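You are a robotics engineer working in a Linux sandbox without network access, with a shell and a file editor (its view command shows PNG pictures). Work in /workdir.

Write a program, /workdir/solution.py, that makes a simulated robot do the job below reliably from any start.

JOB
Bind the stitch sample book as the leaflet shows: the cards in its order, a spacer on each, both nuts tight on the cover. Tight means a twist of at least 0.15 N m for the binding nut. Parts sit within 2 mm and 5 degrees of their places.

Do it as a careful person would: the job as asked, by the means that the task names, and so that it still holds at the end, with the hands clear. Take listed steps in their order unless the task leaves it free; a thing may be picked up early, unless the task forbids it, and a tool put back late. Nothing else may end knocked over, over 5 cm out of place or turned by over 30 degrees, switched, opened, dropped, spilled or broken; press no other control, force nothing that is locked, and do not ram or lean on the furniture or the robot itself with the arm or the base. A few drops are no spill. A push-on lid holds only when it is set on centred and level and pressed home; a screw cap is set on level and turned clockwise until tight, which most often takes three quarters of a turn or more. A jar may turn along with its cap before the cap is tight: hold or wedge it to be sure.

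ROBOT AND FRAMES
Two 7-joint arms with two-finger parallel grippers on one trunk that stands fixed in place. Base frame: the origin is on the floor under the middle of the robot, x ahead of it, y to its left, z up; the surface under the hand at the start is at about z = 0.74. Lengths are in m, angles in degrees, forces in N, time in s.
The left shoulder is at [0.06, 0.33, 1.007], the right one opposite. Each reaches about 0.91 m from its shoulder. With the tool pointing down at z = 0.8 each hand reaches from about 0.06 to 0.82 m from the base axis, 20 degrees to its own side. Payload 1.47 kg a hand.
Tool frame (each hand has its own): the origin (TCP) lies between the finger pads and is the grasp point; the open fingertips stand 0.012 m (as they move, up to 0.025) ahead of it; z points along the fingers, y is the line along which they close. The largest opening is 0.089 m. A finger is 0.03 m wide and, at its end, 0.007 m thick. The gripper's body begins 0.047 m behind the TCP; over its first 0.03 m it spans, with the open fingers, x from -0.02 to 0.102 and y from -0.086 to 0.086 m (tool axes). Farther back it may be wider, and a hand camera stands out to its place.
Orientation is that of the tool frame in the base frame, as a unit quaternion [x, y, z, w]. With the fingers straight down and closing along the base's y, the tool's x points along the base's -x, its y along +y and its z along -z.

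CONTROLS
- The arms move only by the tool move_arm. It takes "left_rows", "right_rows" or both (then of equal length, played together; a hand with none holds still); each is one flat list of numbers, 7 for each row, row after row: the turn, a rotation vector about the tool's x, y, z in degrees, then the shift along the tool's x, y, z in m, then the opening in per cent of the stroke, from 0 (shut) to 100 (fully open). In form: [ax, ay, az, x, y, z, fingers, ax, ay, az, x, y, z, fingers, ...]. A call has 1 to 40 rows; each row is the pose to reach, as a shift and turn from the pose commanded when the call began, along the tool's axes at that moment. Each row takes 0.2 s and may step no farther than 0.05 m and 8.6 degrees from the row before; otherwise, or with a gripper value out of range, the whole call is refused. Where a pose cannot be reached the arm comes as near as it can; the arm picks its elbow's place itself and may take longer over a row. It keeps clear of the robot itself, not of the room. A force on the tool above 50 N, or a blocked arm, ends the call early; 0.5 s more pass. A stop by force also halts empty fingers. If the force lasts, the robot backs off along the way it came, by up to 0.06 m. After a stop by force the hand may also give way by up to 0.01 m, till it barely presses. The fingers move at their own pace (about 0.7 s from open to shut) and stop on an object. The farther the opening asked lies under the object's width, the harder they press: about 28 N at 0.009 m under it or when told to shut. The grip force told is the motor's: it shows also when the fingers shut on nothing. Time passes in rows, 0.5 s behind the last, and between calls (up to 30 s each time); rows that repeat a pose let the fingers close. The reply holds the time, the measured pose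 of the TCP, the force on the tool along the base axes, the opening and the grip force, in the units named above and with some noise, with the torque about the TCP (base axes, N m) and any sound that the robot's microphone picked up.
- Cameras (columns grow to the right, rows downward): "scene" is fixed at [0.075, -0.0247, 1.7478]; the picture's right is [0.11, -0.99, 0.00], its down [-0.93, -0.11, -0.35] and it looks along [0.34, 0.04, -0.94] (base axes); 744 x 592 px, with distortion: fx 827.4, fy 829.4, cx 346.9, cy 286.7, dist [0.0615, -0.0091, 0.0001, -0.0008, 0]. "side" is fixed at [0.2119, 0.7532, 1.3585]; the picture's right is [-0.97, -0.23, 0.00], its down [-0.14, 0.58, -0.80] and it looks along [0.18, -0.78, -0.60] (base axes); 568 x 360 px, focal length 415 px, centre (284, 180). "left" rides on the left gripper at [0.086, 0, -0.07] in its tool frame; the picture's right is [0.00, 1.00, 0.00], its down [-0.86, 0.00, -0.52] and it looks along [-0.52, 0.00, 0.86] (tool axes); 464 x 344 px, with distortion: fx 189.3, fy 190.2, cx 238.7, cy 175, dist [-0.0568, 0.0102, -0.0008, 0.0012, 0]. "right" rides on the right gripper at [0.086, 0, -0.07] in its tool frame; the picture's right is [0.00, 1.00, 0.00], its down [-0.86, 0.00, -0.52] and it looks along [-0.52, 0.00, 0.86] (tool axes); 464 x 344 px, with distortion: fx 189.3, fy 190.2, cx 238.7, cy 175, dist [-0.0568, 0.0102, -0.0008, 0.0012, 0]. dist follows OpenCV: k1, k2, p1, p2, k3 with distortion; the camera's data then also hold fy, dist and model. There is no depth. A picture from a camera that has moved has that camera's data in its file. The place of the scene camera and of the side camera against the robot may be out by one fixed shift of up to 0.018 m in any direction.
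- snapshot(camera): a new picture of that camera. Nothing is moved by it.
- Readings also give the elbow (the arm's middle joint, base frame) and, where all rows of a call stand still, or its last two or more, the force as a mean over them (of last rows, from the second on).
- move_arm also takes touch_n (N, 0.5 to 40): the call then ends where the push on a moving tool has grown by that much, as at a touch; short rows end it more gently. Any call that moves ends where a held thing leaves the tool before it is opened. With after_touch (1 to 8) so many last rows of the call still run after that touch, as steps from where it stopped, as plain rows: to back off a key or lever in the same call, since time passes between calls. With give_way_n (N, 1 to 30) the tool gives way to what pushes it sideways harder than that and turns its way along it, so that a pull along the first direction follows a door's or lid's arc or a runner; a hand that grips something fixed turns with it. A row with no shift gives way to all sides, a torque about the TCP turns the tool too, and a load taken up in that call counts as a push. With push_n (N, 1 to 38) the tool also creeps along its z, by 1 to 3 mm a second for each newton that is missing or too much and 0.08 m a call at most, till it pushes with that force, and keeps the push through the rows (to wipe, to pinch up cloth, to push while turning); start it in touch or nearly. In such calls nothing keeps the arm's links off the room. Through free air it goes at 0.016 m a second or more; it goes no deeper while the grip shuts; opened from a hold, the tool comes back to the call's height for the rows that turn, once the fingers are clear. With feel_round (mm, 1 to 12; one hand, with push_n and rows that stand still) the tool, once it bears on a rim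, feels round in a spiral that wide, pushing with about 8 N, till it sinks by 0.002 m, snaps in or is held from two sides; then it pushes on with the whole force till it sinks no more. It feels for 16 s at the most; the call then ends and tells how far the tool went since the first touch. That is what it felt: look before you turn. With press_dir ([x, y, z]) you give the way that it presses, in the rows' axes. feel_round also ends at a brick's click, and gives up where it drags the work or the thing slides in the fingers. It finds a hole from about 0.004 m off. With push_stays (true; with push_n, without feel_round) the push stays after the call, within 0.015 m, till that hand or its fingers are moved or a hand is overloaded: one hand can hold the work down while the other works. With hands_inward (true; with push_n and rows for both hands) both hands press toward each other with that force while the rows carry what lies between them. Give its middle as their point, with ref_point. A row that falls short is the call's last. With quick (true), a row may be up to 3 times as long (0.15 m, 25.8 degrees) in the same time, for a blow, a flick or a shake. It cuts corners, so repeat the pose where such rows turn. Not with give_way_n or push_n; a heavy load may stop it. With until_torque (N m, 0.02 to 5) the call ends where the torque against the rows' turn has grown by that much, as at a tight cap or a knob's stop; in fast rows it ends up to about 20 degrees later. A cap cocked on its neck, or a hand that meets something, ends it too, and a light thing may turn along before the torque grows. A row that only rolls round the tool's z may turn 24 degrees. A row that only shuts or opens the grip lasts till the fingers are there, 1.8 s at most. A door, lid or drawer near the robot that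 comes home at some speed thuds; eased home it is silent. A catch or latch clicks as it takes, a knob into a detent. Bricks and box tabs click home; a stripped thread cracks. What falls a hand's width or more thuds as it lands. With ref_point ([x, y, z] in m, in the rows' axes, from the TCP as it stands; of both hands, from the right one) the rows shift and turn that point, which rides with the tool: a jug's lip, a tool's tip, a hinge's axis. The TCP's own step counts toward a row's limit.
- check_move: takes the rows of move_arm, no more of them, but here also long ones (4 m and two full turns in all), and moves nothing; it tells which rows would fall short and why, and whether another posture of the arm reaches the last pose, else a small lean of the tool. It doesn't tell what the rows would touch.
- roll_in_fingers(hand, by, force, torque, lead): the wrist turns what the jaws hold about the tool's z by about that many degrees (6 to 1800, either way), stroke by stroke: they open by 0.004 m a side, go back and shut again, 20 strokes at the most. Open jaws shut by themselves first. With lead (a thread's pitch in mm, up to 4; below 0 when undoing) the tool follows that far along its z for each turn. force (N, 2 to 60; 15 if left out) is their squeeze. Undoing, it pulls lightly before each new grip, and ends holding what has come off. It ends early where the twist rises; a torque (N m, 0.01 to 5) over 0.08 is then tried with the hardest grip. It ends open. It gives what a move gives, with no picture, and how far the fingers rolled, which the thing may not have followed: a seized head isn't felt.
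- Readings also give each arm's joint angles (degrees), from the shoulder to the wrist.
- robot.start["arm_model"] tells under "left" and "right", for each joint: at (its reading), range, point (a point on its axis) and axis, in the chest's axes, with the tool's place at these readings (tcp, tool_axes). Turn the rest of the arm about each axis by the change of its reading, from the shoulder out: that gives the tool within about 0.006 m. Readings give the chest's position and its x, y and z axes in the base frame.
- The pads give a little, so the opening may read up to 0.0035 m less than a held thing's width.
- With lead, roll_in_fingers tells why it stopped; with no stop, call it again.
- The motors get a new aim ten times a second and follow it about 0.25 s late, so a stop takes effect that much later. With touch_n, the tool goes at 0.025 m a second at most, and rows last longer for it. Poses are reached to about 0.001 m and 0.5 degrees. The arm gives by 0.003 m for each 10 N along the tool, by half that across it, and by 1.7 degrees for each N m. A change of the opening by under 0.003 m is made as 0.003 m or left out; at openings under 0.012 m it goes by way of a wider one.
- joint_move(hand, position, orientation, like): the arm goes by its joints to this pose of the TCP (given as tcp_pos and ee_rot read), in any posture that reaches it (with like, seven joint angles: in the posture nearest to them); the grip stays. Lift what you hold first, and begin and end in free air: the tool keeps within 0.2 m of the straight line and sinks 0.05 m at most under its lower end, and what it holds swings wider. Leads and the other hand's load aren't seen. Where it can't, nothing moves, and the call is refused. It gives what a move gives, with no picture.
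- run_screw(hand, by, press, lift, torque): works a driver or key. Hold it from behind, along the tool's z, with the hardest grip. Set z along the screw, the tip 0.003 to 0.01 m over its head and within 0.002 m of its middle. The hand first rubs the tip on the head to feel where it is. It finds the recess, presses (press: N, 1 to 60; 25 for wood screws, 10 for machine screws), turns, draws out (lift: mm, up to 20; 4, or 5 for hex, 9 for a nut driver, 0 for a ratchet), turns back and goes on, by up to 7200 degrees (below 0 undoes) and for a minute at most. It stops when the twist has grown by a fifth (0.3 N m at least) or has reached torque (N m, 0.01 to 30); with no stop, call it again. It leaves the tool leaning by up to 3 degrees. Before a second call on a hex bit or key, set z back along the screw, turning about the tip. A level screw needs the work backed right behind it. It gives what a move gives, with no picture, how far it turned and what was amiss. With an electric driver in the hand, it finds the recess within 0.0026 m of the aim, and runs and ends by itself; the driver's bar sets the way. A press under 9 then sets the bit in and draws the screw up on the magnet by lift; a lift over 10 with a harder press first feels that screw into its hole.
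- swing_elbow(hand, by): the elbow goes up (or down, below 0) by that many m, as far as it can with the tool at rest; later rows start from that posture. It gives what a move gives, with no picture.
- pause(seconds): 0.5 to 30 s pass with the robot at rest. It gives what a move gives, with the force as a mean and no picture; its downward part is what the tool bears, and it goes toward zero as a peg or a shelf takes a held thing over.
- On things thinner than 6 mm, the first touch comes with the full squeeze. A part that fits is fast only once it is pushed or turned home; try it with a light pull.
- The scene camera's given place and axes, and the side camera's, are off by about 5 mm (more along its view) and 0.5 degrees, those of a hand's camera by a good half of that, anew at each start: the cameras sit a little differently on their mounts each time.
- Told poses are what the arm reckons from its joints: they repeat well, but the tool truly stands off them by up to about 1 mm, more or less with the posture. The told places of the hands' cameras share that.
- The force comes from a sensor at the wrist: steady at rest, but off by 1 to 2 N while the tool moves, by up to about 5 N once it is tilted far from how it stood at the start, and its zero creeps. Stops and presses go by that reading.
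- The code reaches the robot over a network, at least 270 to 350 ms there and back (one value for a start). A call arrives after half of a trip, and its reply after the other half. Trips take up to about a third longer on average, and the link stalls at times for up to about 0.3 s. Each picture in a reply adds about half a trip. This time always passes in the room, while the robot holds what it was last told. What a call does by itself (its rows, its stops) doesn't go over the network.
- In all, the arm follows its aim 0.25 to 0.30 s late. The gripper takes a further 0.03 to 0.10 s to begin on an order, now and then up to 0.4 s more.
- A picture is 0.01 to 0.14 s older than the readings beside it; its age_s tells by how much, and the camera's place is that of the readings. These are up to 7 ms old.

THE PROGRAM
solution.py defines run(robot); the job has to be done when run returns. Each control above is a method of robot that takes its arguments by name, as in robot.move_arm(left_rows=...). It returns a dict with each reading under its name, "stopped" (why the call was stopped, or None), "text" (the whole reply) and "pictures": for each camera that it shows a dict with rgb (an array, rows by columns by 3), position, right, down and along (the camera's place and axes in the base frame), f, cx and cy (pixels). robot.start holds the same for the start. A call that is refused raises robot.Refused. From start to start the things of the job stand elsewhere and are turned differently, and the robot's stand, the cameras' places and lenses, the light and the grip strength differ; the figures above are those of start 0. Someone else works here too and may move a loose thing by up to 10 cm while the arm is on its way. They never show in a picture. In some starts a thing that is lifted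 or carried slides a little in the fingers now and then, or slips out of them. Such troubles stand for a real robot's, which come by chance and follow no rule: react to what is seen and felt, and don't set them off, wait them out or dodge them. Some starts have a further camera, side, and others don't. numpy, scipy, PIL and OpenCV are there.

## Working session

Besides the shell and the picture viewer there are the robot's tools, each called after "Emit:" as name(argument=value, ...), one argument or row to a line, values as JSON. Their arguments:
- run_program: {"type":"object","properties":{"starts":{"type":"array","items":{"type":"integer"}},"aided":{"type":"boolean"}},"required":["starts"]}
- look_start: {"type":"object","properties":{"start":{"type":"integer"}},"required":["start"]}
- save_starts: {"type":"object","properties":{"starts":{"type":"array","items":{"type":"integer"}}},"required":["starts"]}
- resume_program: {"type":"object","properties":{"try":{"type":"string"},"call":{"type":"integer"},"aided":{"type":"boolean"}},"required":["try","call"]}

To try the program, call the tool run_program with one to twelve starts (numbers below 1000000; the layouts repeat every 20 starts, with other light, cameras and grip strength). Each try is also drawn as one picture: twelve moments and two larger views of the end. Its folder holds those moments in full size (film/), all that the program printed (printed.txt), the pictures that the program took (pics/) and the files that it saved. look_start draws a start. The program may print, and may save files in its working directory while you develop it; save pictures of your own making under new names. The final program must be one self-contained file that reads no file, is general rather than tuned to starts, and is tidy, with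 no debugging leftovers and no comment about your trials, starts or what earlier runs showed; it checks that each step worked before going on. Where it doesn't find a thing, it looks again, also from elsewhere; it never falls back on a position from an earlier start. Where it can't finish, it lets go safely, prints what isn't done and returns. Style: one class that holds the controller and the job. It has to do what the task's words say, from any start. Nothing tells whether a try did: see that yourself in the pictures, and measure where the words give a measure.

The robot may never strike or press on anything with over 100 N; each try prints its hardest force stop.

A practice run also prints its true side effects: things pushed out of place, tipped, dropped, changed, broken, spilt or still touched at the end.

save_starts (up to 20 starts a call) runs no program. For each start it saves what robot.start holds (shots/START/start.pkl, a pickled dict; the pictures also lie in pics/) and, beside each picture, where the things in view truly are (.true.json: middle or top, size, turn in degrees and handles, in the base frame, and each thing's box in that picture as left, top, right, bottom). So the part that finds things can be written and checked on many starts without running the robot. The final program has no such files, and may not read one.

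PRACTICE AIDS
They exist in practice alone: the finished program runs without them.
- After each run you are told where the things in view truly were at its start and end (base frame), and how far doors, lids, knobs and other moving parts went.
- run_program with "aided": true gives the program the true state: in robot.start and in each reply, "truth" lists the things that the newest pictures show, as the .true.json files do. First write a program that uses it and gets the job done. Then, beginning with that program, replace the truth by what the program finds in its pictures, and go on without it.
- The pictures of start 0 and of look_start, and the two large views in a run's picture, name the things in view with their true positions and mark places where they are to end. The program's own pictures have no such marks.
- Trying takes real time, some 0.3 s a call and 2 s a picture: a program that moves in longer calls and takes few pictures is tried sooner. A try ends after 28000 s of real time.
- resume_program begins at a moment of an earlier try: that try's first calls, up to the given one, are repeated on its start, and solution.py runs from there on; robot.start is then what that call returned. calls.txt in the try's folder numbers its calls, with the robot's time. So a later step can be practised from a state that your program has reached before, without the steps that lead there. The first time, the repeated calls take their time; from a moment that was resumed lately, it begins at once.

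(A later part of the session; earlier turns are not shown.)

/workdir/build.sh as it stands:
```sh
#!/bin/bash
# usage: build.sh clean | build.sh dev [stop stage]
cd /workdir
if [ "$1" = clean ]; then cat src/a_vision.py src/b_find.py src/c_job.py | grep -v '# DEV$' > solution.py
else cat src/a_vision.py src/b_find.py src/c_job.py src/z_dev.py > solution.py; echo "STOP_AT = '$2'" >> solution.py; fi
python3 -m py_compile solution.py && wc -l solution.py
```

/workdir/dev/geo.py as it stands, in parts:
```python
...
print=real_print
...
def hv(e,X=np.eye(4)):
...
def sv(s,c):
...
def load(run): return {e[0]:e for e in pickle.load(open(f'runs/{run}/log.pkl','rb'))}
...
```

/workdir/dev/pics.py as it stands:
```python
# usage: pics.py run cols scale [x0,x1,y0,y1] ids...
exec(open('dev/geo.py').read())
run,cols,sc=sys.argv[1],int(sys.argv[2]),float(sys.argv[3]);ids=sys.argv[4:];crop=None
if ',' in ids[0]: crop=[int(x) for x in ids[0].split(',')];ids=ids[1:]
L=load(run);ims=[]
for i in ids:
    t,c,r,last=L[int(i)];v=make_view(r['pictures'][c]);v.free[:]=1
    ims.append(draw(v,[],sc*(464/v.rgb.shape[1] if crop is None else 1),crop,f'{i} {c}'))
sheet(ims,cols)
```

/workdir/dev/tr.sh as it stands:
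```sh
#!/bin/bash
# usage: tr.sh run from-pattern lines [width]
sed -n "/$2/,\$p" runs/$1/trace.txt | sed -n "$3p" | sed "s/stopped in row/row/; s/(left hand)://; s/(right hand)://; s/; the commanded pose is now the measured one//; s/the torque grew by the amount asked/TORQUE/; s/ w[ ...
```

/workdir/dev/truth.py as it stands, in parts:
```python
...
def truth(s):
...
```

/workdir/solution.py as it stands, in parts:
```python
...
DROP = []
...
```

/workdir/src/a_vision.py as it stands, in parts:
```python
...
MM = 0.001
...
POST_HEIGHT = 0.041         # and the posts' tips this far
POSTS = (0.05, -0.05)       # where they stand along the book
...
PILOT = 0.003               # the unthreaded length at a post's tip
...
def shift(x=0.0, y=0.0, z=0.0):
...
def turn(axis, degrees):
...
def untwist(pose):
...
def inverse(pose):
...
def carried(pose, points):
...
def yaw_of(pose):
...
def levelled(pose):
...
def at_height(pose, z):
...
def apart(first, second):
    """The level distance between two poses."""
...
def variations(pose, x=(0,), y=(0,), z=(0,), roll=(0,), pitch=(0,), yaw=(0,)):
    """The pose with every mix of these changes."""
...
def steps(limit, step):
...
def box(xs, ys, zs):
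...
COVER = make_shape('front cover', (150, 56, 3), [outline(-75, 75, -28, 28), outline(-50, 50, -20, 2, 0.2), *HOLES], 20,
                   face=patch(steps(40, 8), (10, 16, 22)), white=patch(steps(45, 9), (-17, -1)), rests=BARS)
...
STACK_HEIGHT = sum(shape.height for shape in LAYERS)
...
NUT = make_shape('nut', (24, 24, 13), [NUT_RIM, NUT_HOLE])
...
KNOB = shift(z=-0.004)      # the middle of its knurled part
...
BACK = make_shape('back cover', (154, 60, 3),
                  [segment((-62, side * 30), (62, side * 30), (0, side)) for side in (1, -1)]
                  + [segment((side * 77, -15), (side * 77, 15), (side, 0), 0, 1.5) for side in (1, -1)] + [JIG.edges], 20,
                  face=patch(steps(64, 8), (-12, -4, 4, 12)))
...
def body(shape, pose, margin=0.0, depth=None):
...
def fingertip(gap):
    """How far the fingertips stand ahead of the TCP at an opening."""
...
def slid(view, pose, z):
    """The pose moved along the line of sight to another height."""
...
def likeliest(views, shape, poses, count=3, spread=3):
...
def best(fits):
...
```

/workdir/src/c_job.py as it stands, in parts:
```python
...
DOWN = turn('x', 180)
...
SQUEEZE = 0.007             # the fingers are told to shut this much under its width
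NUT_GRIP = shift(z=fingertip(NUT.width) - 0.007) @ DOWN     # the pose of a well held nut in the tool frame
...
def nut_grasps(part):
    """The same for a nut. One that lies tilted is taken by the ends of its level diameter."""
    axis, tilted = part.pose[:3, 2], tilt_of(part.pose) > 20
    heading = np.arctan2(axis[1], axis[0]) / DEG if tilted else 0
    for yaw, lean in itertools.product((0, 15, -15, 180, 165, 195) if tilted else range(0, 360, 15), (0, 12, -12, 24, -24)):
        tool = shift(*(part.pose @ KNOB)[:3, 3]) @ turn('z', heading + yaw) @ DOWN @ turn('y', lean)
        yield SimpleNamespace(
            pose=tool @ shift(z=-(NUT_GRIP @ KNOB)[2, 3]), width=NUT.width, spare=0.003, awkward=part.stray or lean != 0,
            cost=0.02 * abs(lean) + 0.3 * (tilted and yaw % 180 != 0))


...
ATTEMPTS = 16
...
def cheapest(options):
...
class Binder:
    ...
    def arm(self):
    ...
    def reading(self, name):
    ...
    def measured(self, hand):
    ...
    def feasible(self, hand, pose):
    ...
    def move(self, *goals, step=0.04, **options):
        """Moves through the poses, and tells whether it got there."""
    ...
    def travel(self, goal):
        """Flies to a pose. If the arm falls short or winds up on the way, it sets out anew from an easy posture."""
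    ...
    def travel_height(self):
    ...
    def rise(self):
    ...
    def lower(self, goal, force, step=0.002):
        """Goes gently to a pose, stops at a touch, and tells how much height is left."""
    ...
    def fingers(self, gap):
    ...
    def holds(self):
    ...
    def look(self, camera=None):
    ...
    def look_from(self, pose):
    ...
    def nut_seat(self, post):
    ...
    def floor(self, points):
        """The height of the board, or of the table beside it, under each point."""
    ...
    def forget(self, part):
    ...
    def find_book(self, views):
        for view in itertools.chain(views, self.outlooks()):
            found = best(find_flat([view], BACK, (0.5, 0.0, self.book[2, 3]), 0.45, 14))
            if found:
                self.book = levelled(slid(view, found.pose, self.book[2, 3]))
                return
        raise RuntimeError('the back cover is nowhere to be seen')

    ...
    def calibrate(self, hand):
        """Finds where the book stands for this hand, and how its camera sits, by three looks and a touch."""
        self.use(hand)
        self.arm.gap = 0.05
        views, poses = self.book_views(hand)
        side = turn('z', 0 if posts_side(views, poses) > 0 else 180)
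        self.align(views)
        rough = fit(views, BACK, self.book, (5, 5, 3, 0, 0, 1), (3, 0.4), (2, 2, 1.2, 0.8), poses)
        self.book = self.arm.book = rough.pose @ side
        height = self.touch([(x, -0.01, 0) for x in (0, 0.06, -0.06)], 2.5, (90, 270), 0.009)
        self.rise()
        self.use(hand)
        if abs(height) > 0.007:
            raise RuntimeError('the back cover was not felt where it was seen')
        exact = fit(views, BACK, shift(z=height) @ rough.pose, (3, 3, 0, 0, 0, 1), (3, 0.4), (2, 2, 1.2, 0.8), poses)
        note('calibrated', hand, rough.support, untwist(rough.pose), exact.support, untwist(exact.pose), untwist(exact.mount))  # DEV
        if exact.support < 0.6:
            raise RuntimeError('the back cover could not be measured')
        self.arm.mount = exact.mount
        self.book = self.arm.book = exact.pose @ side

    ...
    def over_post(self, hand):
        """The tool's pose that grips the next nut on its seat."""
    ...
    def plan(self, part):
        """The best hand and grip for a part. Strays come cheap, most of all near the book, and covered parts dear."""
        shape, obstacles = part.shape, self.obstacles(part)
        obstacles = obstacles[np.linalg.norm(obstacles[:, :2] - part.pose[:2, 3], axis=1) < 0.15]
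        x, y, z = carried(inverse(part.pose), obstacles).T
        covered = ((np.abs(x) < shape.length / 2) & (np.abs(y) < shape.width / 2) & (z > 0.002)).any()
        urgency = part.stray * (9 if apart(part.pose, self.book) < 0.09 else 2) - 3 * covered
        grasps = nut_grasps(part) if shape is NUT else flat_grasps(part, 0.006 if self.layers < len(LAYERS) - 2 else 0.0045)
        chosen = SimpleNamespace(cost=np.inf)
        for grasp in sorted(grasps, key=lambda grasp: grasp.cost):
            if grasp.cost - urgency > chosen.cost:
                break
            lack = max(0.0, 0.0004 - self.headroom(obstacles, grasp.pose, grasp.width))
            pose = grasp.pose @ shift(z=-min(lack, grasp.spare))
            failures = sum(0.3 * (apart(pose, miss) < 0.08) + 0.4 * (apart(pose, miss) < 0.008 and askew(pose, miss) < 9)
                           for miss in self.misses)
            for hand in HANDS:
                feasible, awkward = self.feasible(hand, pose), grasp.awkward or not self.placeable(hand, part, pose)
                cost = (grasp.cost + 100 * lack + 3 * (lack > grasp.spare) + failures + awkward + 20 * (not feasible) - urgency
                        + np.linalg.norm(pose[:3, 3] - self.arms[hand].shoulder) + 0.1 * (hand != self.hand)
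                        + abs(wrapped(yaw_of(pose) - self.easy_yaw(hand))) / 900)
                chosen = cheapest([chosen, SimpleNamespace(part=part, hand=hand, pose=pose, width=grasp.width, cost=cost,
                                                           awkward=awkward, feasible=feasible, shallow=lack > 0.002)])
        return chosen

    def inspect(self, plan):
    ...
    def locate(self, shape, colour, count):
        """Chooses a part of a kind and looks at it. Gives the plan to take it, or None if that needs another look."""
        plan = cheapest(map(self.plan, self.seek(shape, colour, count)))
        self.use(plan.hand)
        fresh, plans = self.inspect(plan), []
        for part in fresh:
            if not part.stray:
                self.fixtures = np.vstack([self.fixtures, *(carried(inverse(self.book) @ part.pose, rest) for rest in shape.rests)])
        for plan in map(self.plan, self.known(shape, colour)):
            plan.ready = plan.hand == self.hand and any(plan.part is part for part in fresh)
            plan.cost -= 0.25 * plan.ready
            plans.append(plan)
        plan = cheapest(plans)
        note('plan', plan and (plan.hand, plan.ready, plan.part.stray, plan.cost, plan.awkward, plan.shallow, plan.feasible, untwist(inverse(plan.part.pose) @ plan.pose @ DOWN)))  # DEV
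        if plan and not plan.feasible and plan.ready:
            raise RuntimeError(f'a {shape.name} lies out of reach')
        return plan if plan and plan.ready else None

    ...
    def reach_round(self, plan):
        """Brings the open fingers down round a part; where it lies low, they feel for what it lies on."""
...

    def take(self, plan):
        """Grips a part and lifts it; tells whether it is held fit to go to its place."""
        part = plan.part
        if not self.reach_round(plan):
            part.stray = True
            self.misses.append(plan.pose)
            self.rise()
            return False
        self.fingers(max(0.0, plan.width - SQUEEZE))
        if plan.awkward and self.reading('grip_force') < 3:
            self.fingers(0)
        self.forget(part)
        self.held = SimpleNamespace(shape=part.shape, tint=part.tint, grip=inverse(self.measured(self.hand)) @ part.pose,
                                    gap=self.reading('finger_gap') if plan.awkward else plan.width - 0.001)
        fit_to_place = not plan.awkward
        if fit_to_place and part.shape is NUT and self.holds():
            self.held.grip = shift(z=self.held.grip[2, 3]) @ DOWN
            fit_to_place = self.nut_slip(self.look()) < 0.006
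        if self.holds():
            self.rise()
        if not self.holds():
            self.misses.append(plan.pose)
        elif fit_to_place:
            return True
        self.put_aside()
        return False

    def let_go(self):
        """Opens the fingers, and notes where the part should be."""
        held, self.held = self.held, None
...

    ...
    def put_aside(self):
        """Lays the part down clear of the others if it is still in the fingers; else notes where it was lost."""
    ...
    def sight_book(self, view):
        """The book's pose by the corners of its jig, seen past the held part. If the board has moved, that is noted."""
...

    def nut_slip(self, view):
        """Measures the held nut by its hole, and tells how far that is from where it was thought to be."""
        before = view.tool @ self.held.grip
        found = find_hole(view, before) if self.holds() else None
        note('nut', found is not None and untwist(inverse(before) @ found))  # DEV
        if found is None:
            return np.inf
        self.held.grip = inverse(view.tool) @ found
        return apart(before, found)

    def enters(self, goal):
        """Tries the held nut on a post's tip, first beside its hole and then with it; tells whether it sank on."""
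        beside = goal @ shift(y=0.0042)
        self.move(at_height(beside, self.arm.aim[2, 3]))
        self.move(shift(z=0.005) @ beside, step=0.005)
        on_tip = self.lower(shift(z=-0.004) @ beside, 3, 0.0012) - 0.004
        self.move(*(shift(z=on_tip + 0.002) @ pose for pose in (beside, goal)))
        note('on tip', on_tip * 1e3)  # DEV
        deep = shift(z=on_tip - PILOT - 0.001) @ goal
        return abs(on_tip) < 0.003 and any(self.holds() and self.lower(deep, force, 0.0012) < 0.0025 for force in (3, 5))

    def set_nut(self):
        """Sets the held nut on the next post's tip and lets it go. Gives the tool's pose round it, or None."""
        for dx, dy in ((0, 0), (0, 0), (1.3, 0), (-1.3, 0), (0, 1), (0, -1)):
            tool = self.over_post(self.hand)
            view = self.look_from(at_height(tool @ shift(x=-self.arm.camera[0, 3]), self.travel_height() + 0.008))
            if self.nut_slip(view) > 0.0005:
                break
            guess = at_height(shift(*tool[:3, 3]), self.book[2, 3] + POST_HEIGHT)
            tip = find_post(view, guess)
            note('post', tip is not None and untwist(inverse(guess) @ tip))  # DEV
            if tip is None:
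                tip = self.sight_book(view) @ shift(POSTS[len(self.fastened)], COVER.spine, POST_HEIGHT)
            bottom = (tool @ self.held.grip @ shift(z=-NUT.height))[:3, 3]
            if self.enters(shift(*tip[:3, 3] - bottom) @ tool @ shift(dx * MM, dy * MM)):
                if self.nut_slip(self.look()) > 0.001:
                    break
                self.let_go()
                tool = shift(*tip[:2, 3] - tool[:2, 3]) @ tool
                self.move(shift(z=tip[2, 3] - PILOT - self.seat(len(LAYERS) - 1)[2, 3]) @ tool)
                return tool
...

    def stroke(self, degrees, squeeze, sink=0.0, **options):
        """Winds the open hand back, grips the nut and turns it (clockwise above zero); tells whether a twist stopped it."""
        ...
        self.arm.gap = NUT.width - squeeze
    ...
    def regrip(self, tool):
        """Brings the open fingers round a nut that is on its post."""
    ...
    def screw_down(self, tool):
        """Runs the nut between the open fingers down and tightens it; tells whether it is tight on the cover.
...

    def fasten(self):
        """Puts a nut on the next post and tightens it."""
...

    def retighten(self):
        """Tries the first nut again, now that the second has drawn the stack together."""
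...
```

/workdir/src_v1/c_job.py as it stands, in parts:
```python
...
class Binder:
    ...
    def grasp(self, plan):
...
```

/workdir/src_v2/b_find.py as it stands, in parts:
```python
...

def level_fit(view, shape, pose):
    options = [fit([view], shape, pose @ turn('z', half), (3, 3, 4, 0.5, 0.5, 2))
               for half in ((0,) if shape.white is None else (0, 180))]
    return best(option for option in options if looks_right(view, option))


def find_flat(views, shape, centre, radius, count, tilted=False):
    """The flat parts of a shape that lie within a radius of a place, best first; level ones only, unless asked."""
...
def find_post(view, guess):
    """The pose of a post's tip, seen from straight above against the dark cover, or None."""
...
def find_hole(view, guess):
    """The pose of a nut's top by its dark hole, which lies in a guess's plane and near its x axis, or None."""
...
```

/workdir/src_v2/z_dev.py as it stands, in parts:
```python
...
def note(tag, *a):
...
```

View /workdir/v/a.png

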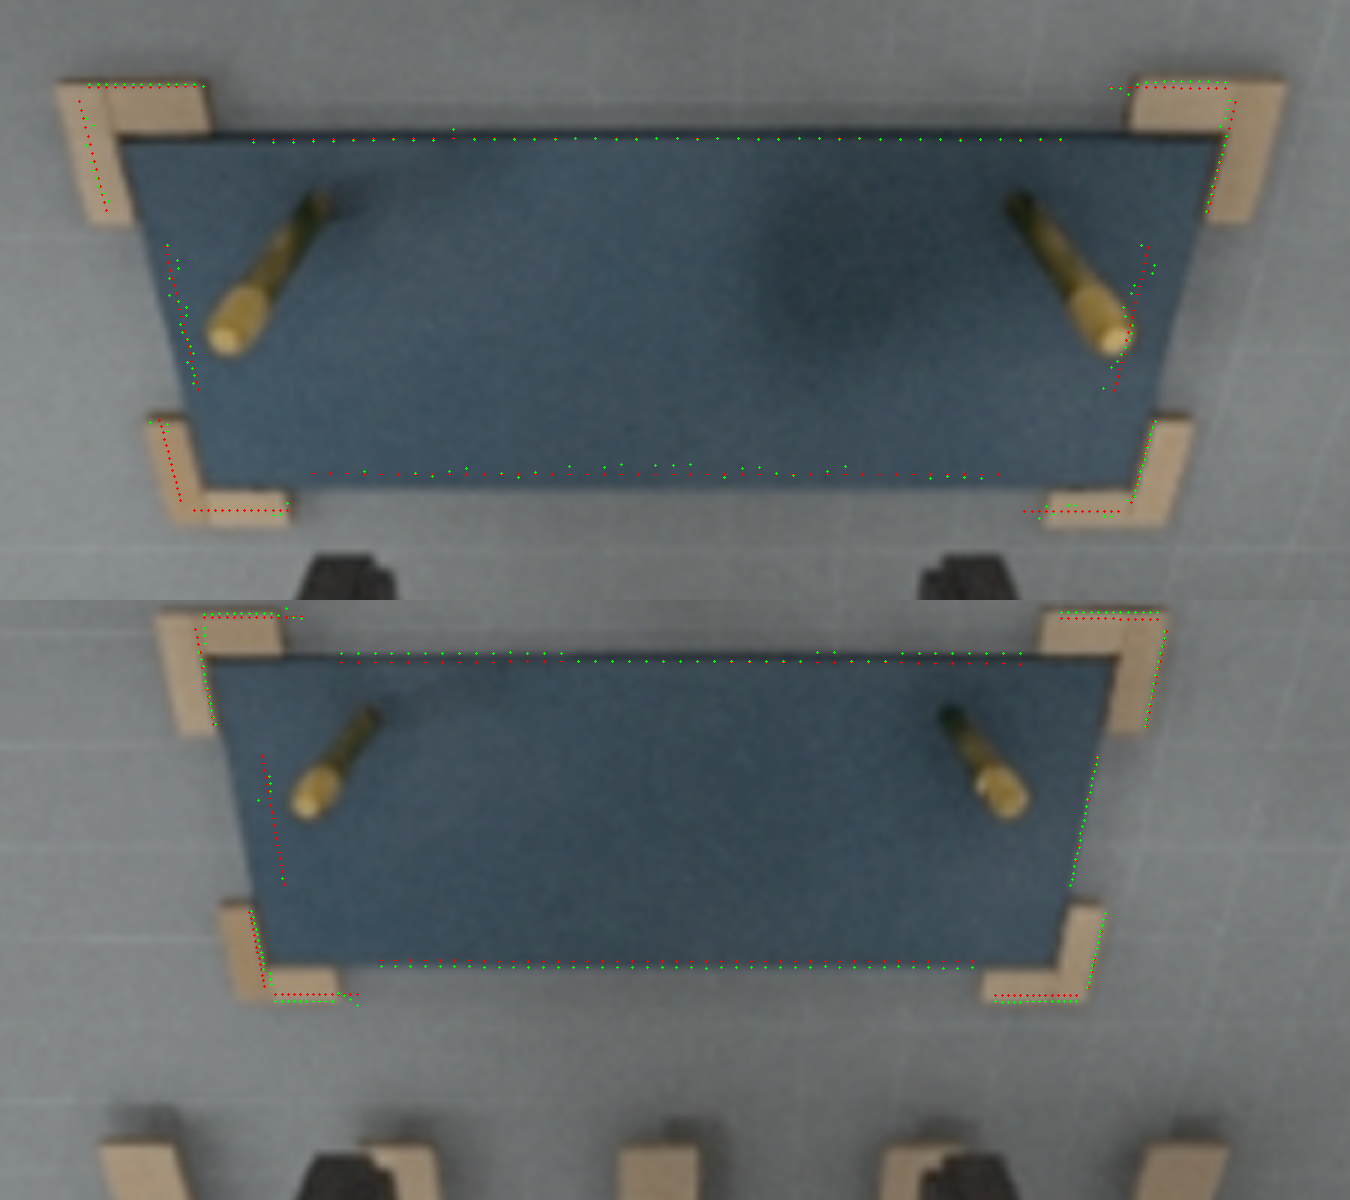

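```bash
cd /workdir; grep -H '^calibrated' runs/014_start17/trace.txt runs/017*/trace.txt | sed 's/runs.//; s/.trace.txt:calibrated//; s/| 0.00 0.00//g' | cut -c1-170; dev/tr.sh 017_start1 'pressed 3' '1,400' 200 | grep -v 'PIC' | sed 's/ e\[.*\] F/ F/; s/Tz[-0-9.]* //' | cut -c1-190 | head -70
```

```text
014_start17 left 0.7587 [622.0 59.7 749.3  89.78] 0.7574 [622.0 59.7 749.0  89.81] [0.8 -2.2 -0.5 | -0.23 0.03 -0.22]
014_start17 right 0.8524 [623.1 59.7 752.9  -89.65] 0.8484 [623.1 59.7 749.9  -89.65] [-0.7 -1.0 7.4 | 0.01 -0.12 -0.05]
017_start1 right 0.911 [522.6 -39.3 750.3  89.99] 0.9097 [522.6 -39.3 750.2  89.99] [-2.0 -0.9 1.3 | -0.36 -0.10 -0.02]
017_start1 left 0.8388 [522.9 -40.0 749.2 | -0.00 -0.00 -90.16] 0.8388 [522.9 -40.0 749.6 | -0.00 -0.00 -90.15] [1.9 0.7 -1.1 | 0.11 0.04 -0.06]
017_start11 right 0.8857 [522.6 -39.8 747.1  90.16] 0.8845 [522.6 -39.8 749.9  90.19] [1.2 4.2 -3.0 | -0.69 0.01 -0.07]
017_start11 left 0.8726 [523.4 -40.0 749.7  -89.77] 0.8708 [523.4 -40.1 749.6  -89.78] [-2.0 0.4 0.2 | -0.37 -0.01 0.08]
017_start12 left 0.8125 [573.1 9.7 750.7  90.10] 0.8172 [573.1 9.7 750.3  90.09] [1.9 0.3 2.5 | -0.29 -0.00 0.09]
017_start12 right 0.8587 [572.6 10.7 750.1  -89.80] 0.8635 [572.6 10.7 750.0  -89.79] [-1.3 1.5 1.1 | -0.47 -0.01 0.01]
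017_start13 left 0.8721 [473.3 60.3 749.3  90.28] 0.8646 [473.3 60.3 750.3  90.29] [0.7 1.2 -0.1 | -0.08 0.05 -0.06]
017_start13 right 0.8096 [473.0 60.1 749.7 | -0.00 -0.00 -90.20] 0.81 [473.0 60.1 749.7 | -0.00 -0.00 -90.18] [2.0 -2.4 -2.3 | -0.07 0.23 -0.02]
017_start15 right 0.9343 [472.7 -39.9 748.0  89.88] 0.9348 [472.7 -39.9 749.5  89.88] [0.4 1.3 -2.1 | -0.33 0.12 0.03]
017_start15 left 0.8756 [473.1 -40.3 745.5  -89.93] 0.8794 [473.1 -40.3 750.3  -89.94] [1.0 0.6 -9.8 | -0.17 -0.11 -0.13]
017_start17 left 0.7004 [621.9 59.3 749.2  89.72] 0.7071 [621.9 59.3 748.6  89.74] [1.1 -1.8 -0.2 | -0.09 0.00 -0.11]
017_start18 right 0.8113 [623.2 10.9 750.3  89.80] 0.8052 [623.2 10.9 750.1  89.80] [0.5 -0.6 1.5 | -0.32 0.12 0.14]
017_start18 left 0.8805 [622.7 9.1 748.9 | -0.00 -0.00 -90.35] 0.8784 [622.7 9.1 750.1 | -0.00 -0.00 -90.35] [2.0 1.3 -1.9 | -0.39 0.00 -0.08]
017_start19 right 0.8388 [473.4 -140.1 750.0  90.33] 0.8404 [473.4 -140.1 750.2  90.31] [1.2 0.0 0.8 | -0.17 0.31 0.14]
017_start19 left 0.8653 [472.7 -138.7 749.4  -89.49] 0.8628 [472.7 -138.7 748.7  -89.49] [1.1 0.5 0.3 | -0.26 0.09 0.02]
017_start4 right 0.8578 [472.0 -89.8 747.7  89.91] 0.8554 [472.0 -89.8 749.1  89.91] [-2.0 0.1 -3.4 | -0.49 0.02 0.08]
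017_start4 left 0.8835 [473.0 -90.2 748.7 | -0.00 -0.00 -90.24] 0.887 [473.0 -90.2 750.2 | -0.00 -0.00 -90.23] [2.4 -0.1 -2.3 | 0.17 0.17 0.04]
017_start6 right 0.9162 [522.3 -139.4 748.6  90.07] 0.9168 [522.3 -139.4 749.5  90.07] [0.6 2.1 -0.0 | -0.53 0.07 0.07]
017_start6 left 0.8722 [522.7 -139.8 747.6  -89.82] 0.8697 [522.7 -139.8 750.1  -89.82] [1.0 2.1 -4.2 | -0.00 0.09 0.03]
017_start7 left 0.8355 [573.2 -39.8 748.5  89.96] 0.829 [573.2 -39.8 750.0  89.96] [-2.2 1.9 -1.1 | -0.31 -0.07 -0.08]
017_start7 right 0.9121 [573.2 -39.0 749.8  -89.92] 0.9103 [573.2 -39.0 751.4  -89.92] [1.2 -3.6 -4.5 | 0.02 0.29 0.19]
017_start9 right 0.8688 [573.1 -39.7 751.3  89.86] 0.8768 [573.1 -39.7 749.6  89.85] [-0.5 -0.4 4.4 | -0.20 0.17 0.14]
017_start9 left 0.8799 [572.6 -40.5 746.8  -89.92] 0.8782 [572.6 -40.5 749.9  -89.93] [0.3 -2.3 -8.3 | -0.08 0.07 -0.03]
pressed 3 0 -0.4
 #137 t310 l n6 (0.5469 -0.0396 0.8369) y-90 j36 F(-0.4 0.5 0.1) g0.0/23 
 #138 t314 l n15 (0.3201 0.3902 1.009) y-90 j112 F(-0.4 0.7 0) g0.0/23 
 #139 t316 r n10 (0.5471 -0.322 0.836) y90 j-108 F(0.6 0.1 0.1) g76.4/0 
survey card 1 ((0.98 [548.0 -323.6 759.3 | -0.15 -0.21 -90.03] 0))
plan (right True False 3.29 False False True [0.0 0.0 15.6 | -0.00 -0.00 180.00])
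 #141 t319 r n3 (0.5483 -0.324 0.8365) y90 j-108 F(0.1 0.1 -0.1) g70.3/0 
 #142 t322 r n13 (0.5482 -0.3243 0.7738) y90 j-114 F(0.3 0.1 0) g70.3/0 t4 
 #143 t325 r n2 (0.5484 -0.324 0.7741) y90 j-114 F(0.5 0 0.4) g56.1/27 
 #144 t327 r n7 (0.5477 -0.3238 0.8364) y90 j-108 F(0.3 0.2 0.3) g56.1/27 
 #145 t330 r n11 (0.5111 -0.0392 0.8247) y90 j-78 F(0.2 0.2 0.1) g48.7/0 row 10 the held thing left the tool 
held card 0.48 [-14.9 -2.1 4.3 | -0.05 -30.24 -0.72] [509.0 -24.2 813.6 | -24.11 -23.85 -88.38]
 #147 t332 r n2 (0.5113 -0.0393 0.8248) y90 j-78 F(0.2 0.1 0) g69.5/0 
 #148 t334 r n3 (0.5112 -0.0393 0.8369) y90 j-77 F(0.1 -0.4 -0.1) g69.5/0 
 #149 t335 r n4 (0.5111 -0.0184 0.8753) y90 j-72 F(0.1 -0.3 0) g88.8/0 
 #151 t337 r n4 (0.4507 -0.0688 0.8752) y90 j-67 F(0.1 -0.1 0.5) g88.8/0 
 #153 t340 r n5 (0.5709 -0.0688 0.8745) y90 j-81 F(0.4 0 0.1) g88.8/0 
survey front cover 1 ()
survey spacer 1 ((1 [379.8 16.3 758.9 | -0.05 -0.17 0.15] 0) (0.94 [379.7 -38.7 759.0 | -0.11 -0.15 0.08] 0) (0.92 [379.3 -94.0 758.9 | -0.08 -0.11 -0.00] 0) (0.89 [543.2 -37.9 763.5 | -0.15
survey nut 1 ((0.69 [623.6 72.1 759.4 | -0.11 0.08 0.00] 0))
survey card 3 ((0.95 [493.6 -43.2 763.1 | 22.65 -22.95 -87.50] 29))
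plan (right True True -2.765 True True True [0.0 4.0 5.7 | 0.43 45.22 174.15])
 #155 t352 r n5 (0.4941 -0.0433 0.8373) y90 j-76 F(-0.1 -0.1 -0.1) g64.9/0 
 #156 t356 r n13 (0.4945 -0.0432 0.7816) y90 j-79 F(-0.2 0 1) g64.9/0 t4 row 13 TOUCH 
 #157 t358 r n8 (0.4948 -0.0432 0.7816) y90 j-79 F(-0.3 0.5 0.9) g64.9/0 t3 row 3 TOUCH 
 #158 t360 r n6 (0.4947 -0.043 0.8371) y90 j-75 F(0.2 0 0) g64.9/0 
 #159 t361 r n4 (0.494 -0.0231 0.8751) y90 j-71 F(0.3 0 -0.3) g88.8/0 
 #161 t364 r n4 (0.4338 -0.0734 0.8749) y90 j-62 F(0.2 0.1 0.2) g88.8/0 
 #163 t366 r n6 (0.5538 -0.0727 0.8748) y90 j-80 F(0 -0.1 0.2) g88.8/0 
survey front cover 1 ()
survey spacer 1 ((1 [379.5 16.0 758.5 | 0.01 -0.03 -0.02] 0) (0.98 [379.4 -94.0 759.0 | -0.08 -0.02 0.13] 0) (0.96 [379.4 -38.8 758.7 | -0.05 -0.06 0.03] 0) (0.9 [543.8 -38.4 763.3 | -0.15 0
survey nut 1 ((0.61 [623.2 71.8 759.5 | -0.04 0.11 0.00] 0))
survey card 3 ((0.94 [493.4 -43.4 762.6 | 21.64 -22.07 -87.99] 28))
plan (right True True -2.38 True True True [12.0 4.1 6.2 | 0.43 43.35 174.63])
 #165 t378 r n4 (0.4943 -0.0556 0.8369) y90 j-77 F(0.3 -0.1 -0.1) g64.9/0 
 #166 t381 r n13 (0.4943 -0.0553 0.7816) y90 j-80 F(-0.5 -0.1 2) g64.9/0 t4 row 13 TOUCH 
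 #167 t383 r n8 (0.4945 -0.0553 0.7813) y90 j-80 F(-0.4 -0.7 2.5) g64.9/0 t3 row 4 TOUCH 
 #168 t385 r n6 (0.4941 -0.055 0.8368) y90 j-75 F(0.3 0 -0.2) g64.9/0 
 #169 t387 r n4 (0.4928 -0.0232 0.8752) y90 j-70 F(-0.1 0.1 -0.1) g88.8/0 
 #171 t389 r n4 (0.4332 -0.0737 0.8742) y90 j-62 F(-0.1 -0.2 0.1) g88.8/0 
 #173 t392 r n6 (0.5531 -0.0732 0.8746) y90 j-80 F(0 -0.5 -0.1) g88.8/0 
survey front cover 1 ()
survey spacer 1 ((1 [379.2 16.0 758.2 | 0.03 0.04 -0.06] 0) (0.98 [379.0 -39.4 758.2 | 0.08 0.01 -0.11] 0) (0.83 [379.3 -93.5 759.1 | -0.18 -0.10 -0.00] 0))
survey nut 1 ((0.7 [623.0 72.0 759.4 | -0.05 0.16 0.00] 0))
survey card 3 ((0.92 [493.2 -43.3 762.2 | 21.24 -21.80 -88.10] 27))
plan (right True True -2.042 True True True [-11.9 4.1 6.4 | 0.53 42.69 174.78])
 #175 t404 r n5 (0.4942 -0.0314 0.8372) y90 j-74 F(0.3 -0.3 0.1) g64.9/0 
 #176 t408 r n13 (0.4942 -0.0307 0.7815) y90 j-78 F(-0.2 0.6 1) g64.9/0 t4 row 13 TOUCH 
 #177 t409 r n8 (0.4944 -0.0309 0.7813) y90 j-78 F(0.1 -0.3 2.3) g64.9/1 t3 row 3 TOUCH 
 #178 t411 r n6 (0.4942 -0.031 0.8373) y90 j-74 F(0.1 -0.2 -0.4) g64.9/0 
 #179 t413 r n3 (0.4934 -0.0232 0.8751) y90 j-71 F(0.1 0.2 -0.5) g88.8/0 
 #181 t415 r n4 (0.4327 -0.0734 0.875) y90 j-61 F(0.3 -0.4 0.1) g88.8/0 
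 #183 t418 r n6 (0.5531 -0.073 0.8748) y90 j-80 F(0.5 -0.1 -0.1) g88.8/0 
survey front cover 1 ()
survey spacer 1 ((1 [379.4 15.8 758.2 | 0.01 0.04 -0.07] 0) (0.96 [379.2 -39.5 758.2 | 0.09 0.07 -0.00] 0) (0.83 [379.2 -94.2 758.6 | -0.15 -0.03 0.01] 0) (0.75 [544.0 -40.3 761.1 | -0.12 0.
survey nut 1 ((0.68 [622.9 71.9 759.7 | -0.08 0.11 0.00] 0))
survey card 3 ((0.93 [492.4 -43.4 762.3 | 21.39 -21.47 -87.82] 27) (0.6 [523.5 -38.2 759.8 | 5.64 -5.99 -89.66] 7))
plan (right True True -1.539 True True True [24.0 4.1 6.4 | 0.19 42.56 174.87])
 #185 t429 r n4 (0.4932 -0.0674 0.8375) y90 j-77 F(0.2 -0.2 0.1) g64.9/0 
 #186 t432 r n13 (0.4931 -0.0672 0.7818) y90 j-81 F(0 0.4 0.8) g64.9/1 t4 row 13 TOUCH 
 #187 t434 r n8 (0.4934 -0.0672 0.7816) y90 j-81 F(-0.6 -0.2 1.2) g64.9/0 t3 row 4 TOUCH 
 #188 t436 r n6 (0.4928 -0.0677 0.8365) y90 j-76 F(0.1 0 -0.3) g64.9/0 
 #189 t438 r n4 (0.4922 -0.0231 0.8745) y90 j-71 F(0.6 0.1 -0.3) g88.8/0 
 #191 t440 r n4 (0.4326 -0.0736 0.8746) y90 j-61 F(0.1 -0.4 -0.3) g88.8/0 
 #193 t443 r n5 (0.5524 -0.0735 0.8743) y90 j-80 F(0.1 -0.2 -0.2) g88.8/0 
survey front cover 1 ()
survey spacer 1 ((1 [379.6 16.1 758.6 | 0.02 -0.04 0.02] 0) (0.95 [379.4 -39.0 758.4 | -0.02 -0.01 -0.26] 0) (0.9 [379.3 -94.1 758.8 | -0.15 -0.03 0.12] 0) (0.75 [544.8 -41.8 759.6 | -0.06 0
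survey nut 1 ((0.68 [623.4 72.0 759.2 | -0.03 0.12 0.00] 0))
survey card 3 ((0.94 [492.4 -43.4 762.3 | 21.08 -21.25 -87.86] 27) (0.6 [523.7 -38.3 759.8 | 5.84 -6.34 -89.59] 8))
plan (right True True -1.232 True True True [-24.0 4.1 6.6 | 0.28 42.03 174.98])
```

```bash
cd /workdir; grep -n 'PIC' runs/017_start1/trace.txt | sed -n '22,30p'; python3 dev/pics.py 017_start1 3 1.6 90,380,30,270 22 23 24 25 26 27; ls runs/017_start1/film | head -20
```

```text
175:   #127 PIC 21 left
180:   #130 PIC 22 left
192:   #140 PIC 23 right
200:   #146 PIC 24 right
205:   #150 PIC 25 right
207:   #152 PIC 26 right
209:   #154 PIC 27 right
220:   #160 PIC 28 right
222:   #162 PIC 29 right
00_0s.png
01_38s.png
02_70s.png
03_98s.png
04_130s.png
05_167s.png
06_222s.png
07_277s.png
08_352s.png
09_454s.png
10_595s.png
11_726s.png
```

View /workdir/v/a.png

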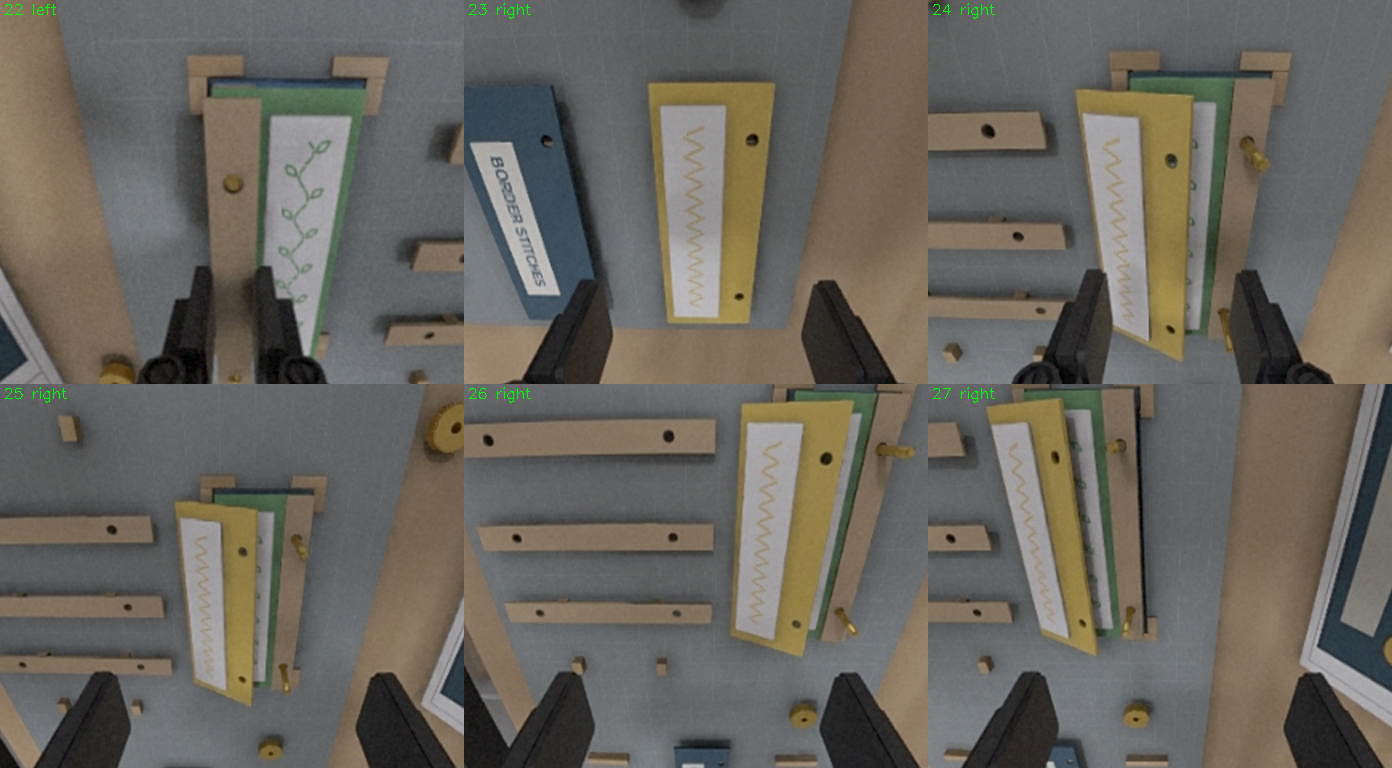

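```bash
cd /workdir; cat > dev/ed.py <<'EOF'
class Ed:
    def __init__(s,p): s.p=p; s.s=open(p).read()
    def rep(s,a,b,n=1):
        assert s.s.count(a)==n,(s.s.count(a),a)
        s.s=s.s.replace(a,b)
    def block(s,start,end,new):
        i=s.s.index(start);j=s.s.index(end,i)
        s.s=s.s[:i]+new+s.s[j:]
    def save(s): open(s.p,'w').write(s.s)
EOF
python3 - <<'EOF'
import sys; sys.path.insert(0,'dev')
from ed import Ed
e=Ed('src/b_find.py')
e.rep('''def level_fit(view, shape, pose):
''','''def level_fit(view, shape, pose):
    if shape is BACK:       # it is sought before the camera's distance is known well
        guesses = [variations(slid(view, pose, pose[2, 3] + rise * MM), steps(9, 1.5), steps(6, 1.5)) for rise in steps(18, 3)]
        pose = likeliest([view], shape, np.concatenate(guesses), 1)[0]
''')
e.save()

e=Ed('src/c_job.py')
e.rep('''    for yaw, lean in itertools.product((0, 15, -15, 180, 165, 195) if tilted else range(0, 360, 15), (0, 12, -12, 24, -24)):
        tool = shift(*(part.pose @ KNOB)[:3, 3]) @ turn('z', heading + yaw) @ DOWN @ turn('y', lean)
        yield SimpleNamespace(
            pose=tool @ shift(z=-(NUT_GRIP @ KNOB)[2, 3]), width=NUT.width, spare=0.003, awkward=part.stray or lean != 0,
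            cost=0.02 * abs(lean) + 0.3 * (tilted and yaw % 180 != 0))
''','''    yaws = (0, 15, -15, 180, 165, 195) if tilted else range(0, 360, 15)
    for yaw, lean, aside in itertools.product(yaws, (0, 12, -12, 24, -24), (0, 7, -7)):
        tool = shift(*(part.pose @ KNOB)[:3, 3]) @ turn('z', heading + yaw) @ DOWN @ turn('y', lean)
        yield SimpleNamespace(
            pose=tool @ shift(aside * MM, 0, -(NUT_GRIP @ KNOB)[2, 3]), width=NUT.width, spare=0.003,
            awkward=bool(part.stray or lean or aside),
            cost=0.02 * abs(lean) + 0.08 * abs(aside) + 0.3 * (tilted and yaw % 180 != 0))
''')
e.rep('(5, 5, 3, 0, 0, 1), (3, 0.4)','(5, 5, 3, 0, 0, 1), (4, 0.4)')
e.rep('(3, 3, 0, 0, 0, 1), (3, 0.4)','(3, 3, 0, 0, 0, 1), (4, 0.4)')
e.rep('''                chosen = cheapest([chosen, SimpleNamespace(part=part, hand=hand, pose=pose, width=grasp.width, cost=cost,
                                                           awkward=awkward, feasible=feasible, shallow=lack > 0.002)])
''','''                chosen = cheapest([chosen, SimpleNamespace(
                    part=part, hand=hand, pose=pose, width=grasp.width, cost=cost, awkward=awkward, feasible=feasible,
                    shallow=lack > 0.002, blocked=lack > grasp.spare)])
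''')
e.rep("plan.awkward, plan.shallow, plan.feasible, untwist","'A' * bool(plan.awkward) + 'S' * bool(plan.shallow) + 'B' * bool(plan.blocked) + '!' * (not plan.feasible), untwist")

e.block('    def take(self, plan):','    def let_go','''    def drag_way(self, part, tool):
        """The level shift that brings a flat part's middle clear of other things without running it into them."""
        shape, obstacles, options = part.shape, self.obstacles(part), []
        obstacles = obstacles[np.linalg.norm(obstacles[:, :2] - part.pose[:2, 3], axis=1) < 0.23]
        for place in box(steps(0.12, 0.02), steps(0.06, 0.02), (0,)):
            way = levelled(part.pose)[:3, :3] @ place
            end = shift(*way) @ levelled(part.pose)
            along, across, _ = np.abs(carried(inverse(end), obstacles)).T
            crowd = ((along < 0.03) & (across < shape.width / 2 + 0.018)).sum()
            x, y, z = np.vstack([carried(inverse(part.pose), obstacles - way * share) for share in np.linspace(0.2, 1, 5)]).T
            hits = ((np.abs(x) < shape.length / 2) & (np.abs(y) < shape.width / 2) & (z > 0.002 - shape.height)).sum()
            cost = (min(crowd, 1) + crowd / 500 + min(hits, 1) + hits / 100 + 100 * np.ptp(self.floor(body(shape, end)))
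                    + np.linalg.norm(way) + 20 * (not way.any() or not self.feasible(self.hand, shift(*way) @ tool)))
            options.append(SimpleNamespace(way=way, cost=cost))
        note('drag', cheapest(options).way * 1e3, cheapest(options).cost)  # DEV
        return cheapest(options).way

    def drag(self, plan):
        """Presses shut fingers on a flat part, toward its lower edge, and slides it to where there is more room."""
        part = plan.part
        spot = carried(part.pose, (0, -np.clip(3 * part.pose[2, 1], -0.5, 0.5) * part.shape.width / 2, 0))
        tool = shift(*spot) @ turn('z', yaw_of(plan.pose)) @ DOWN @ shift(z=-fingertip(0))
        way = self.drag_way(part, tool)
        self.arm.gap = 0
        if self.travel(at_height(tool, max(self.travel_height(), tool[2, 3] + 0.03))):
            self.lower(shift(z=0.009) @ tool, 2.5, 0.005)
            if self.lower(shift(z=-0.008) @ tool, 2.5) < 0.017:
                start = shift(z=-0.0009) @ self.arm.aim
                self.move(start)
                self.move(shift(*way) @ start, step=0.005, touch_n=6)
                part.pose = shift(*self.arm.aim[:2, 3] - start[:2, 3]) @ part.pose

    def grip(self, plan):
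        """Shuts the fingers on a part; tells whether it sits in them fit to go to its place."""
        part = plan.part
        self.fingers(max(0.0, plan.width - SQUEEZE))
        if plan.awkward and self.reading('grip_force') < 3:
            self.fingers(0)
        self.forget(part)
        self.held = SimpleNamespace(shape=part.shape, tint=part.tint, grip=inverse(self.measured(self.hand)) @ part.pose,
                                    gap=self.reading('finger_gap') if plan.awkward else plan.width - 0.001)
        if plan.awkward or part.shape is not NUT:
            return not plan.awkward
        x, _, z = self.held.grip[:3, 3]
        self.held.hole = shift(x, 0, z) @ DOWN
        well = self.nut_slip(self.look()) < 0.0025
        self.held.grip = shift(x, self.held.hole[1, 3], z) @ DOWN
        return well

    def take(self, plan):
        """Grips a part and lifts it; tells whether it is held fit to go to its place.
        A flat one is dragged instead if it is hemmed in, and after every second miss."""
        misses = sum(apart(plan.pose, miss) < 0.07 for miss in self.misses)
        if plan.part.shape is not NUT and misses % 3 == (0 if plan.blocked else 2):
            self.drag(plan)
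        elif self.reach_round(plan):
            well = self.grip(plan)
            if self.holds():
                self.rise()
            if not self.holds():
                self.misses.append(plan.pose)
            elif well:
                return True
            self.put_aside()
            return False
        plan.part.stray = True
        self.misses.append(plan.pose)
        self.rise()
        return False

''')

e.block('    def nut_slip(self, view):','    def stroke','''    def nut_slip(self, view):
        """How far the held nut's hole is from where it was last known to be in the fingers."""
        before = view.tool @ self.held.hole
        found = find_hole(view, before) if self.holds() else None
        note('nut', found is not None and untwist(inverse(before) @ found))  # DEV
        if found is None:
            return np.inf
        self.held.hole = inverse(view.tool) @ found
        return apart(before, found)

    def weigh(self):
        """The downward force on the tool at rest."""
        self.readings = self.robot.pause(seconds=1)
        note('weight', self.reading('wrist_force'))  # DEV
        return -self.reading('wrist_force')[2]

    def enters(self, goal):
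        """Tries the held nut on a post's tip, first beside its hole and then with it; tells whether it went on.
        One that stays high may have caught all the same: then a light pull feels the book's weight."""
        beside = goal @ shift(y=0.0042)
        self.move(at_height(beside, self.arm.aim[2, 3]))
        self.move(shift(z=0.006) @ beside, step=0.005)
        tip = self.lower(shift(z=-0.005) @ beside, 3, 0.0012) - 0.005
        note('on tip', tip * 1e3)  # DEV
        above, deep = shift(z=tip + 0.0015), shift(z=tip - PILOT - 0.001)
        if tip < -0.004 or not self.move(above @ beside, above @ goal):
            return False
        free = self.weigh()
        if any(self.holds() and self.lower(deep @ goal, force, 0.0012) < 0.0025 for force in (3, 5)):
            return True
        caught = self.move(above @ goal) and self.weigh() > free + 0.7
        if caught:
            self.lower(deep @ goal, 4, 0.0012)
        return caught

    def set_nut(self):
        """Sets the held nut on the next post's tip and lets it go. Gives the tool's pose round it on its seat, or None."""
        for dx, dy in ((0, 0), (0, 0), (-1.2, 0), (1.2, 0), (0, 1), (0, -1)):
            tool = self.over_post(self.hand)
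            view = self.look_from(at_height(tool @ shift(x=-self.arm.camera[0, 3]), self.travel_height() + 0.008))
            if self.nut_slip(view) > 0.0005:
                break
            guess = at_height(shift(*tool[:3, 3]), self.book[2, 3] + POST_HEIGHT)
            tip = find_post(view, guess)
            note('post', tip is not None and untwist(inverse(guess) @ tip))  # DEV
            if tip is None:
                tip = self.sight_book(view) @ shift(POSTS[len(self.fastened)], COVER.spine, POST_HEIGHT)
            bottom = (tool @ self.held.grip @ shift(z=-NUT.height))[:3, 3]
            if self.enters(shift(*tip[:3, 3] - bottom) @ tool @ shift(dx * MM, dy * MM)):
                self.let_go()
                tool = shift(*tip[:2, 3] - tool[:2, 3]) @ tool
                self.move(shift(z=POST_HEIGHT - PILOT - STACK_HEIGHT) @ tool)
                return tool
            self.rise()
        self.put_aside()
        return None

''')

e.block('    def fasten(self):','    def retighten','''    def start_nut(self, plan):
        """Gets a nut onto the next post, unless it is there, and the open fingers round it. Gives what set_nut gives."""
        seat = self.nut_seat(len(self.fastened))
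        high = plan.part.pose[2, 3] - seat[2, 3]
        if apart(plan.part.pose, seat) > 0.005 or high < -0.004:
            return self.set_nut() if self.take(plan) else None
        tool = shift(*plan.part.pose[:2, 3] - seat[:2, 3]) @ self.over_post(self.hand)
        if self.regrip(shift(z=np.clip(high, 0, POST_HEIGHT - PILOT - STACK_HEIGHT)) @ tool):
            return tool
        self.rise()
        return None

    def fasten(self):
        """Puts a nut on the next post and tightens it."""
        for _ in range(ATTEMPTS):
            plan = self.locate(NUT, None, len(POSTS) - len(self.fastened))
            tool = self.start_nut(plan) if plan else None
            if tool is not None and self.screw_down(tool):
                self.loose, self.misses = [part for part in self.loose if apart(part.pose, tool) > 0.01], []
                return
        raise RuntimeError('a nut would not go down its post')

''')
e.save()
EOF
./build.sh dev ''; cat > dev/q3.py <<'EOF'
exec(open('dev/geo.py').read())
import glob
for run in ['017_start17','017_start15','017_start9','017_start7','017_start4']:
    L=load(run);bc=[t for t in truth(int(run.split('start')[1])) if t['name']=='back cover'][0]['centre'];out=[]
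    for i in range(0,8):
        if i not in L or L[i][1]=='scene': continue
        v=hv(L[i]);t0=time.time()
        f=best(find_flat([v],BACK,(bc[0],bc[1],.749),0.12,5))
        out.append('%d%s:'%(i,L[i][1][0])+('none' if not f else '%.2f z%.0f'%(f.support,f.pose[2,3]*1e3)))
    print(run,*out,'%.1fs'%(time.time()-t0))
for s in range(20):
    bc=[t for t in truth(s) if t['name']=='back cover'][0]['centre'];out=[]
    for c in ('scene','left','right'):
        v=sv(s,c);t0=time.time();f=best(find_flat([v],BACK,(0.5,0,.749),0.45,14))
        out.append('none' if not f else '%.2f d%.0f'%(f.support,1e3*np.linalg.norm(slid(v,f.pose,.749)[:2,3]-bc[:2])))
    print(s,*out,'%.1fs'%(time.time()-t0),sep=' | ',end='  ;; ')
EOF
python3 dev/q3.py
```

```text
1821 solution.py
017_start17 0l:none 1l:0.77 z749 2l:0.78 z749 3l:0.67 z749 4r:0.92 z757 5r:0.95 z757 6r:0.90 z757 0.3s
017_start15 0r:none 2r:none 3r:0.93 z746 4r:0.91 z746 5r:0.90 z746 6l:0.88 z741 7l:0.86 z741 0.3s
017_start9 0r:none 2r:0.94 z754 3r:0.98 z752 4r:0.88 z752 5l:0.97 z744 6l:0.86 z744 7l:0.87 z744 0.3s
017_start7 0r:0.91 z751 1l:none 3l:0.89 z748 4l:0.86 z747 5l:0.76 z747 6r:0.93 z749 7r:0.95 z749 0.3s
017_start4 0r:none 2r:0.88 z745 3r:0.95 z745 4r:0.85 z745 5l:0.93 z748 6l:0.95 z749 7l:0.84 z749 0.3s
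0 | 0.89 d19 | none | 0.94 d3 | 0.9s  ;; 1 | 0.96 d13 | 0.68 d2 | 0.62 d4 | 0.9s  ;; 2 | 0.71 d14 | 0.62 d3 | none | 0.9s  ;; 3 | 0.90 d10 | 0.72 d2 | 0.68 d4 | 0.9s  ;; 4 | 0.83 d8 | 0.85 d5 | 0.70 d3 | 0.9s  ;; 5 | 0.93 d6 | 0.93 d5 | 0.61 d10 | 0.9s  ;; 6 | 0.90 d9 | 0.69 d0 | 0.65 d7 | 0.9s  ;; 7 | none | 0.74 d5 | 0.61 d6 | 0.9s  ;; 8 | 0.71 d26 | 0.81 d6 | 0.68 d9 | 0.9s  ;; 9 | 0.97 d13 | 0.75 d5 | 0.86 d4 | 0.9s  ;; 10 | 0.84 d7 | none | none | 0.9s  ;; 11 | none | 0.74 d4 | 0.73 d13 | 0.9s  ;; 12 | 1.00 d11 | 0.89 d4 | none | 0.9s  ;; 13 | 0.90 d19 | 0.83 d2 | 0.66 d8 | 0.9s  ;; 14 | 0.98 d19 | 0.63 d7 | 0.61 d9 | 0.9s  ;; 15 | 0.77 d9 | 0.91 d3 | 0.94 d4 | 0.9s  ;; 16 | 0.97 d11 | none | 0.71 d1 | 0.9s  ;; 17 | 0.98 d14 | none | 0.62 d294 | 0.9s  ;; 18 | 1.00 d15 | 0.61 d5 | none | 0.9s  ;; 19 | 0.91 d10 | 0.89 d2 | none | 0.9s  ;; 
```

```bash
cd /workdir; python3 - <<'EOF'
import sys; sys.path.insert(0,'dev')
from ed import Ed
e=Ed('src/c_job.py')
e.rep('''            if found:
                self.book = levelled(slid(view''','''            if found and found.support > 0.7:
                self.book = levelled(slid(view''')
e.save()
EOF
cat > exp/d1.py <<'EOF'

class Dropper(Binder):
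    def __init__(self, robot):
        super().__init__(robot)
        self.rng = np.random.default_rng(int(abs(np.sum(robot.start['pictures']['scene']['position'])) * 1e6) + SEED)
        self.done = set()

    def maybe(self, key, p):
        if key not in self.done:
            self.done.add(key)
            if self.rng.random() < p:
                DROP.append(min(0.97, self.rng.uniform(0.25, 1.1)))
                print('DROPPING', key, 't%.0f' % self.readings['clock'])

    def thread_on(self):
        self.maybe(self.layers, P_FLAT)
        return super().thread_on()

    def set_nut(self):
        self.maybe(20 + len(self.fastened), P_NUT)
        return super().set_nut()

make = Dropper
EOF
./build.sh dev ''; (echo 'SEED=0; P_FLAT=0.45; P_NUT=0.5'; cat exp/d1.py) >> solution.py; python3 -m py_compile solution.py
```

```text
1821 solution.py
```

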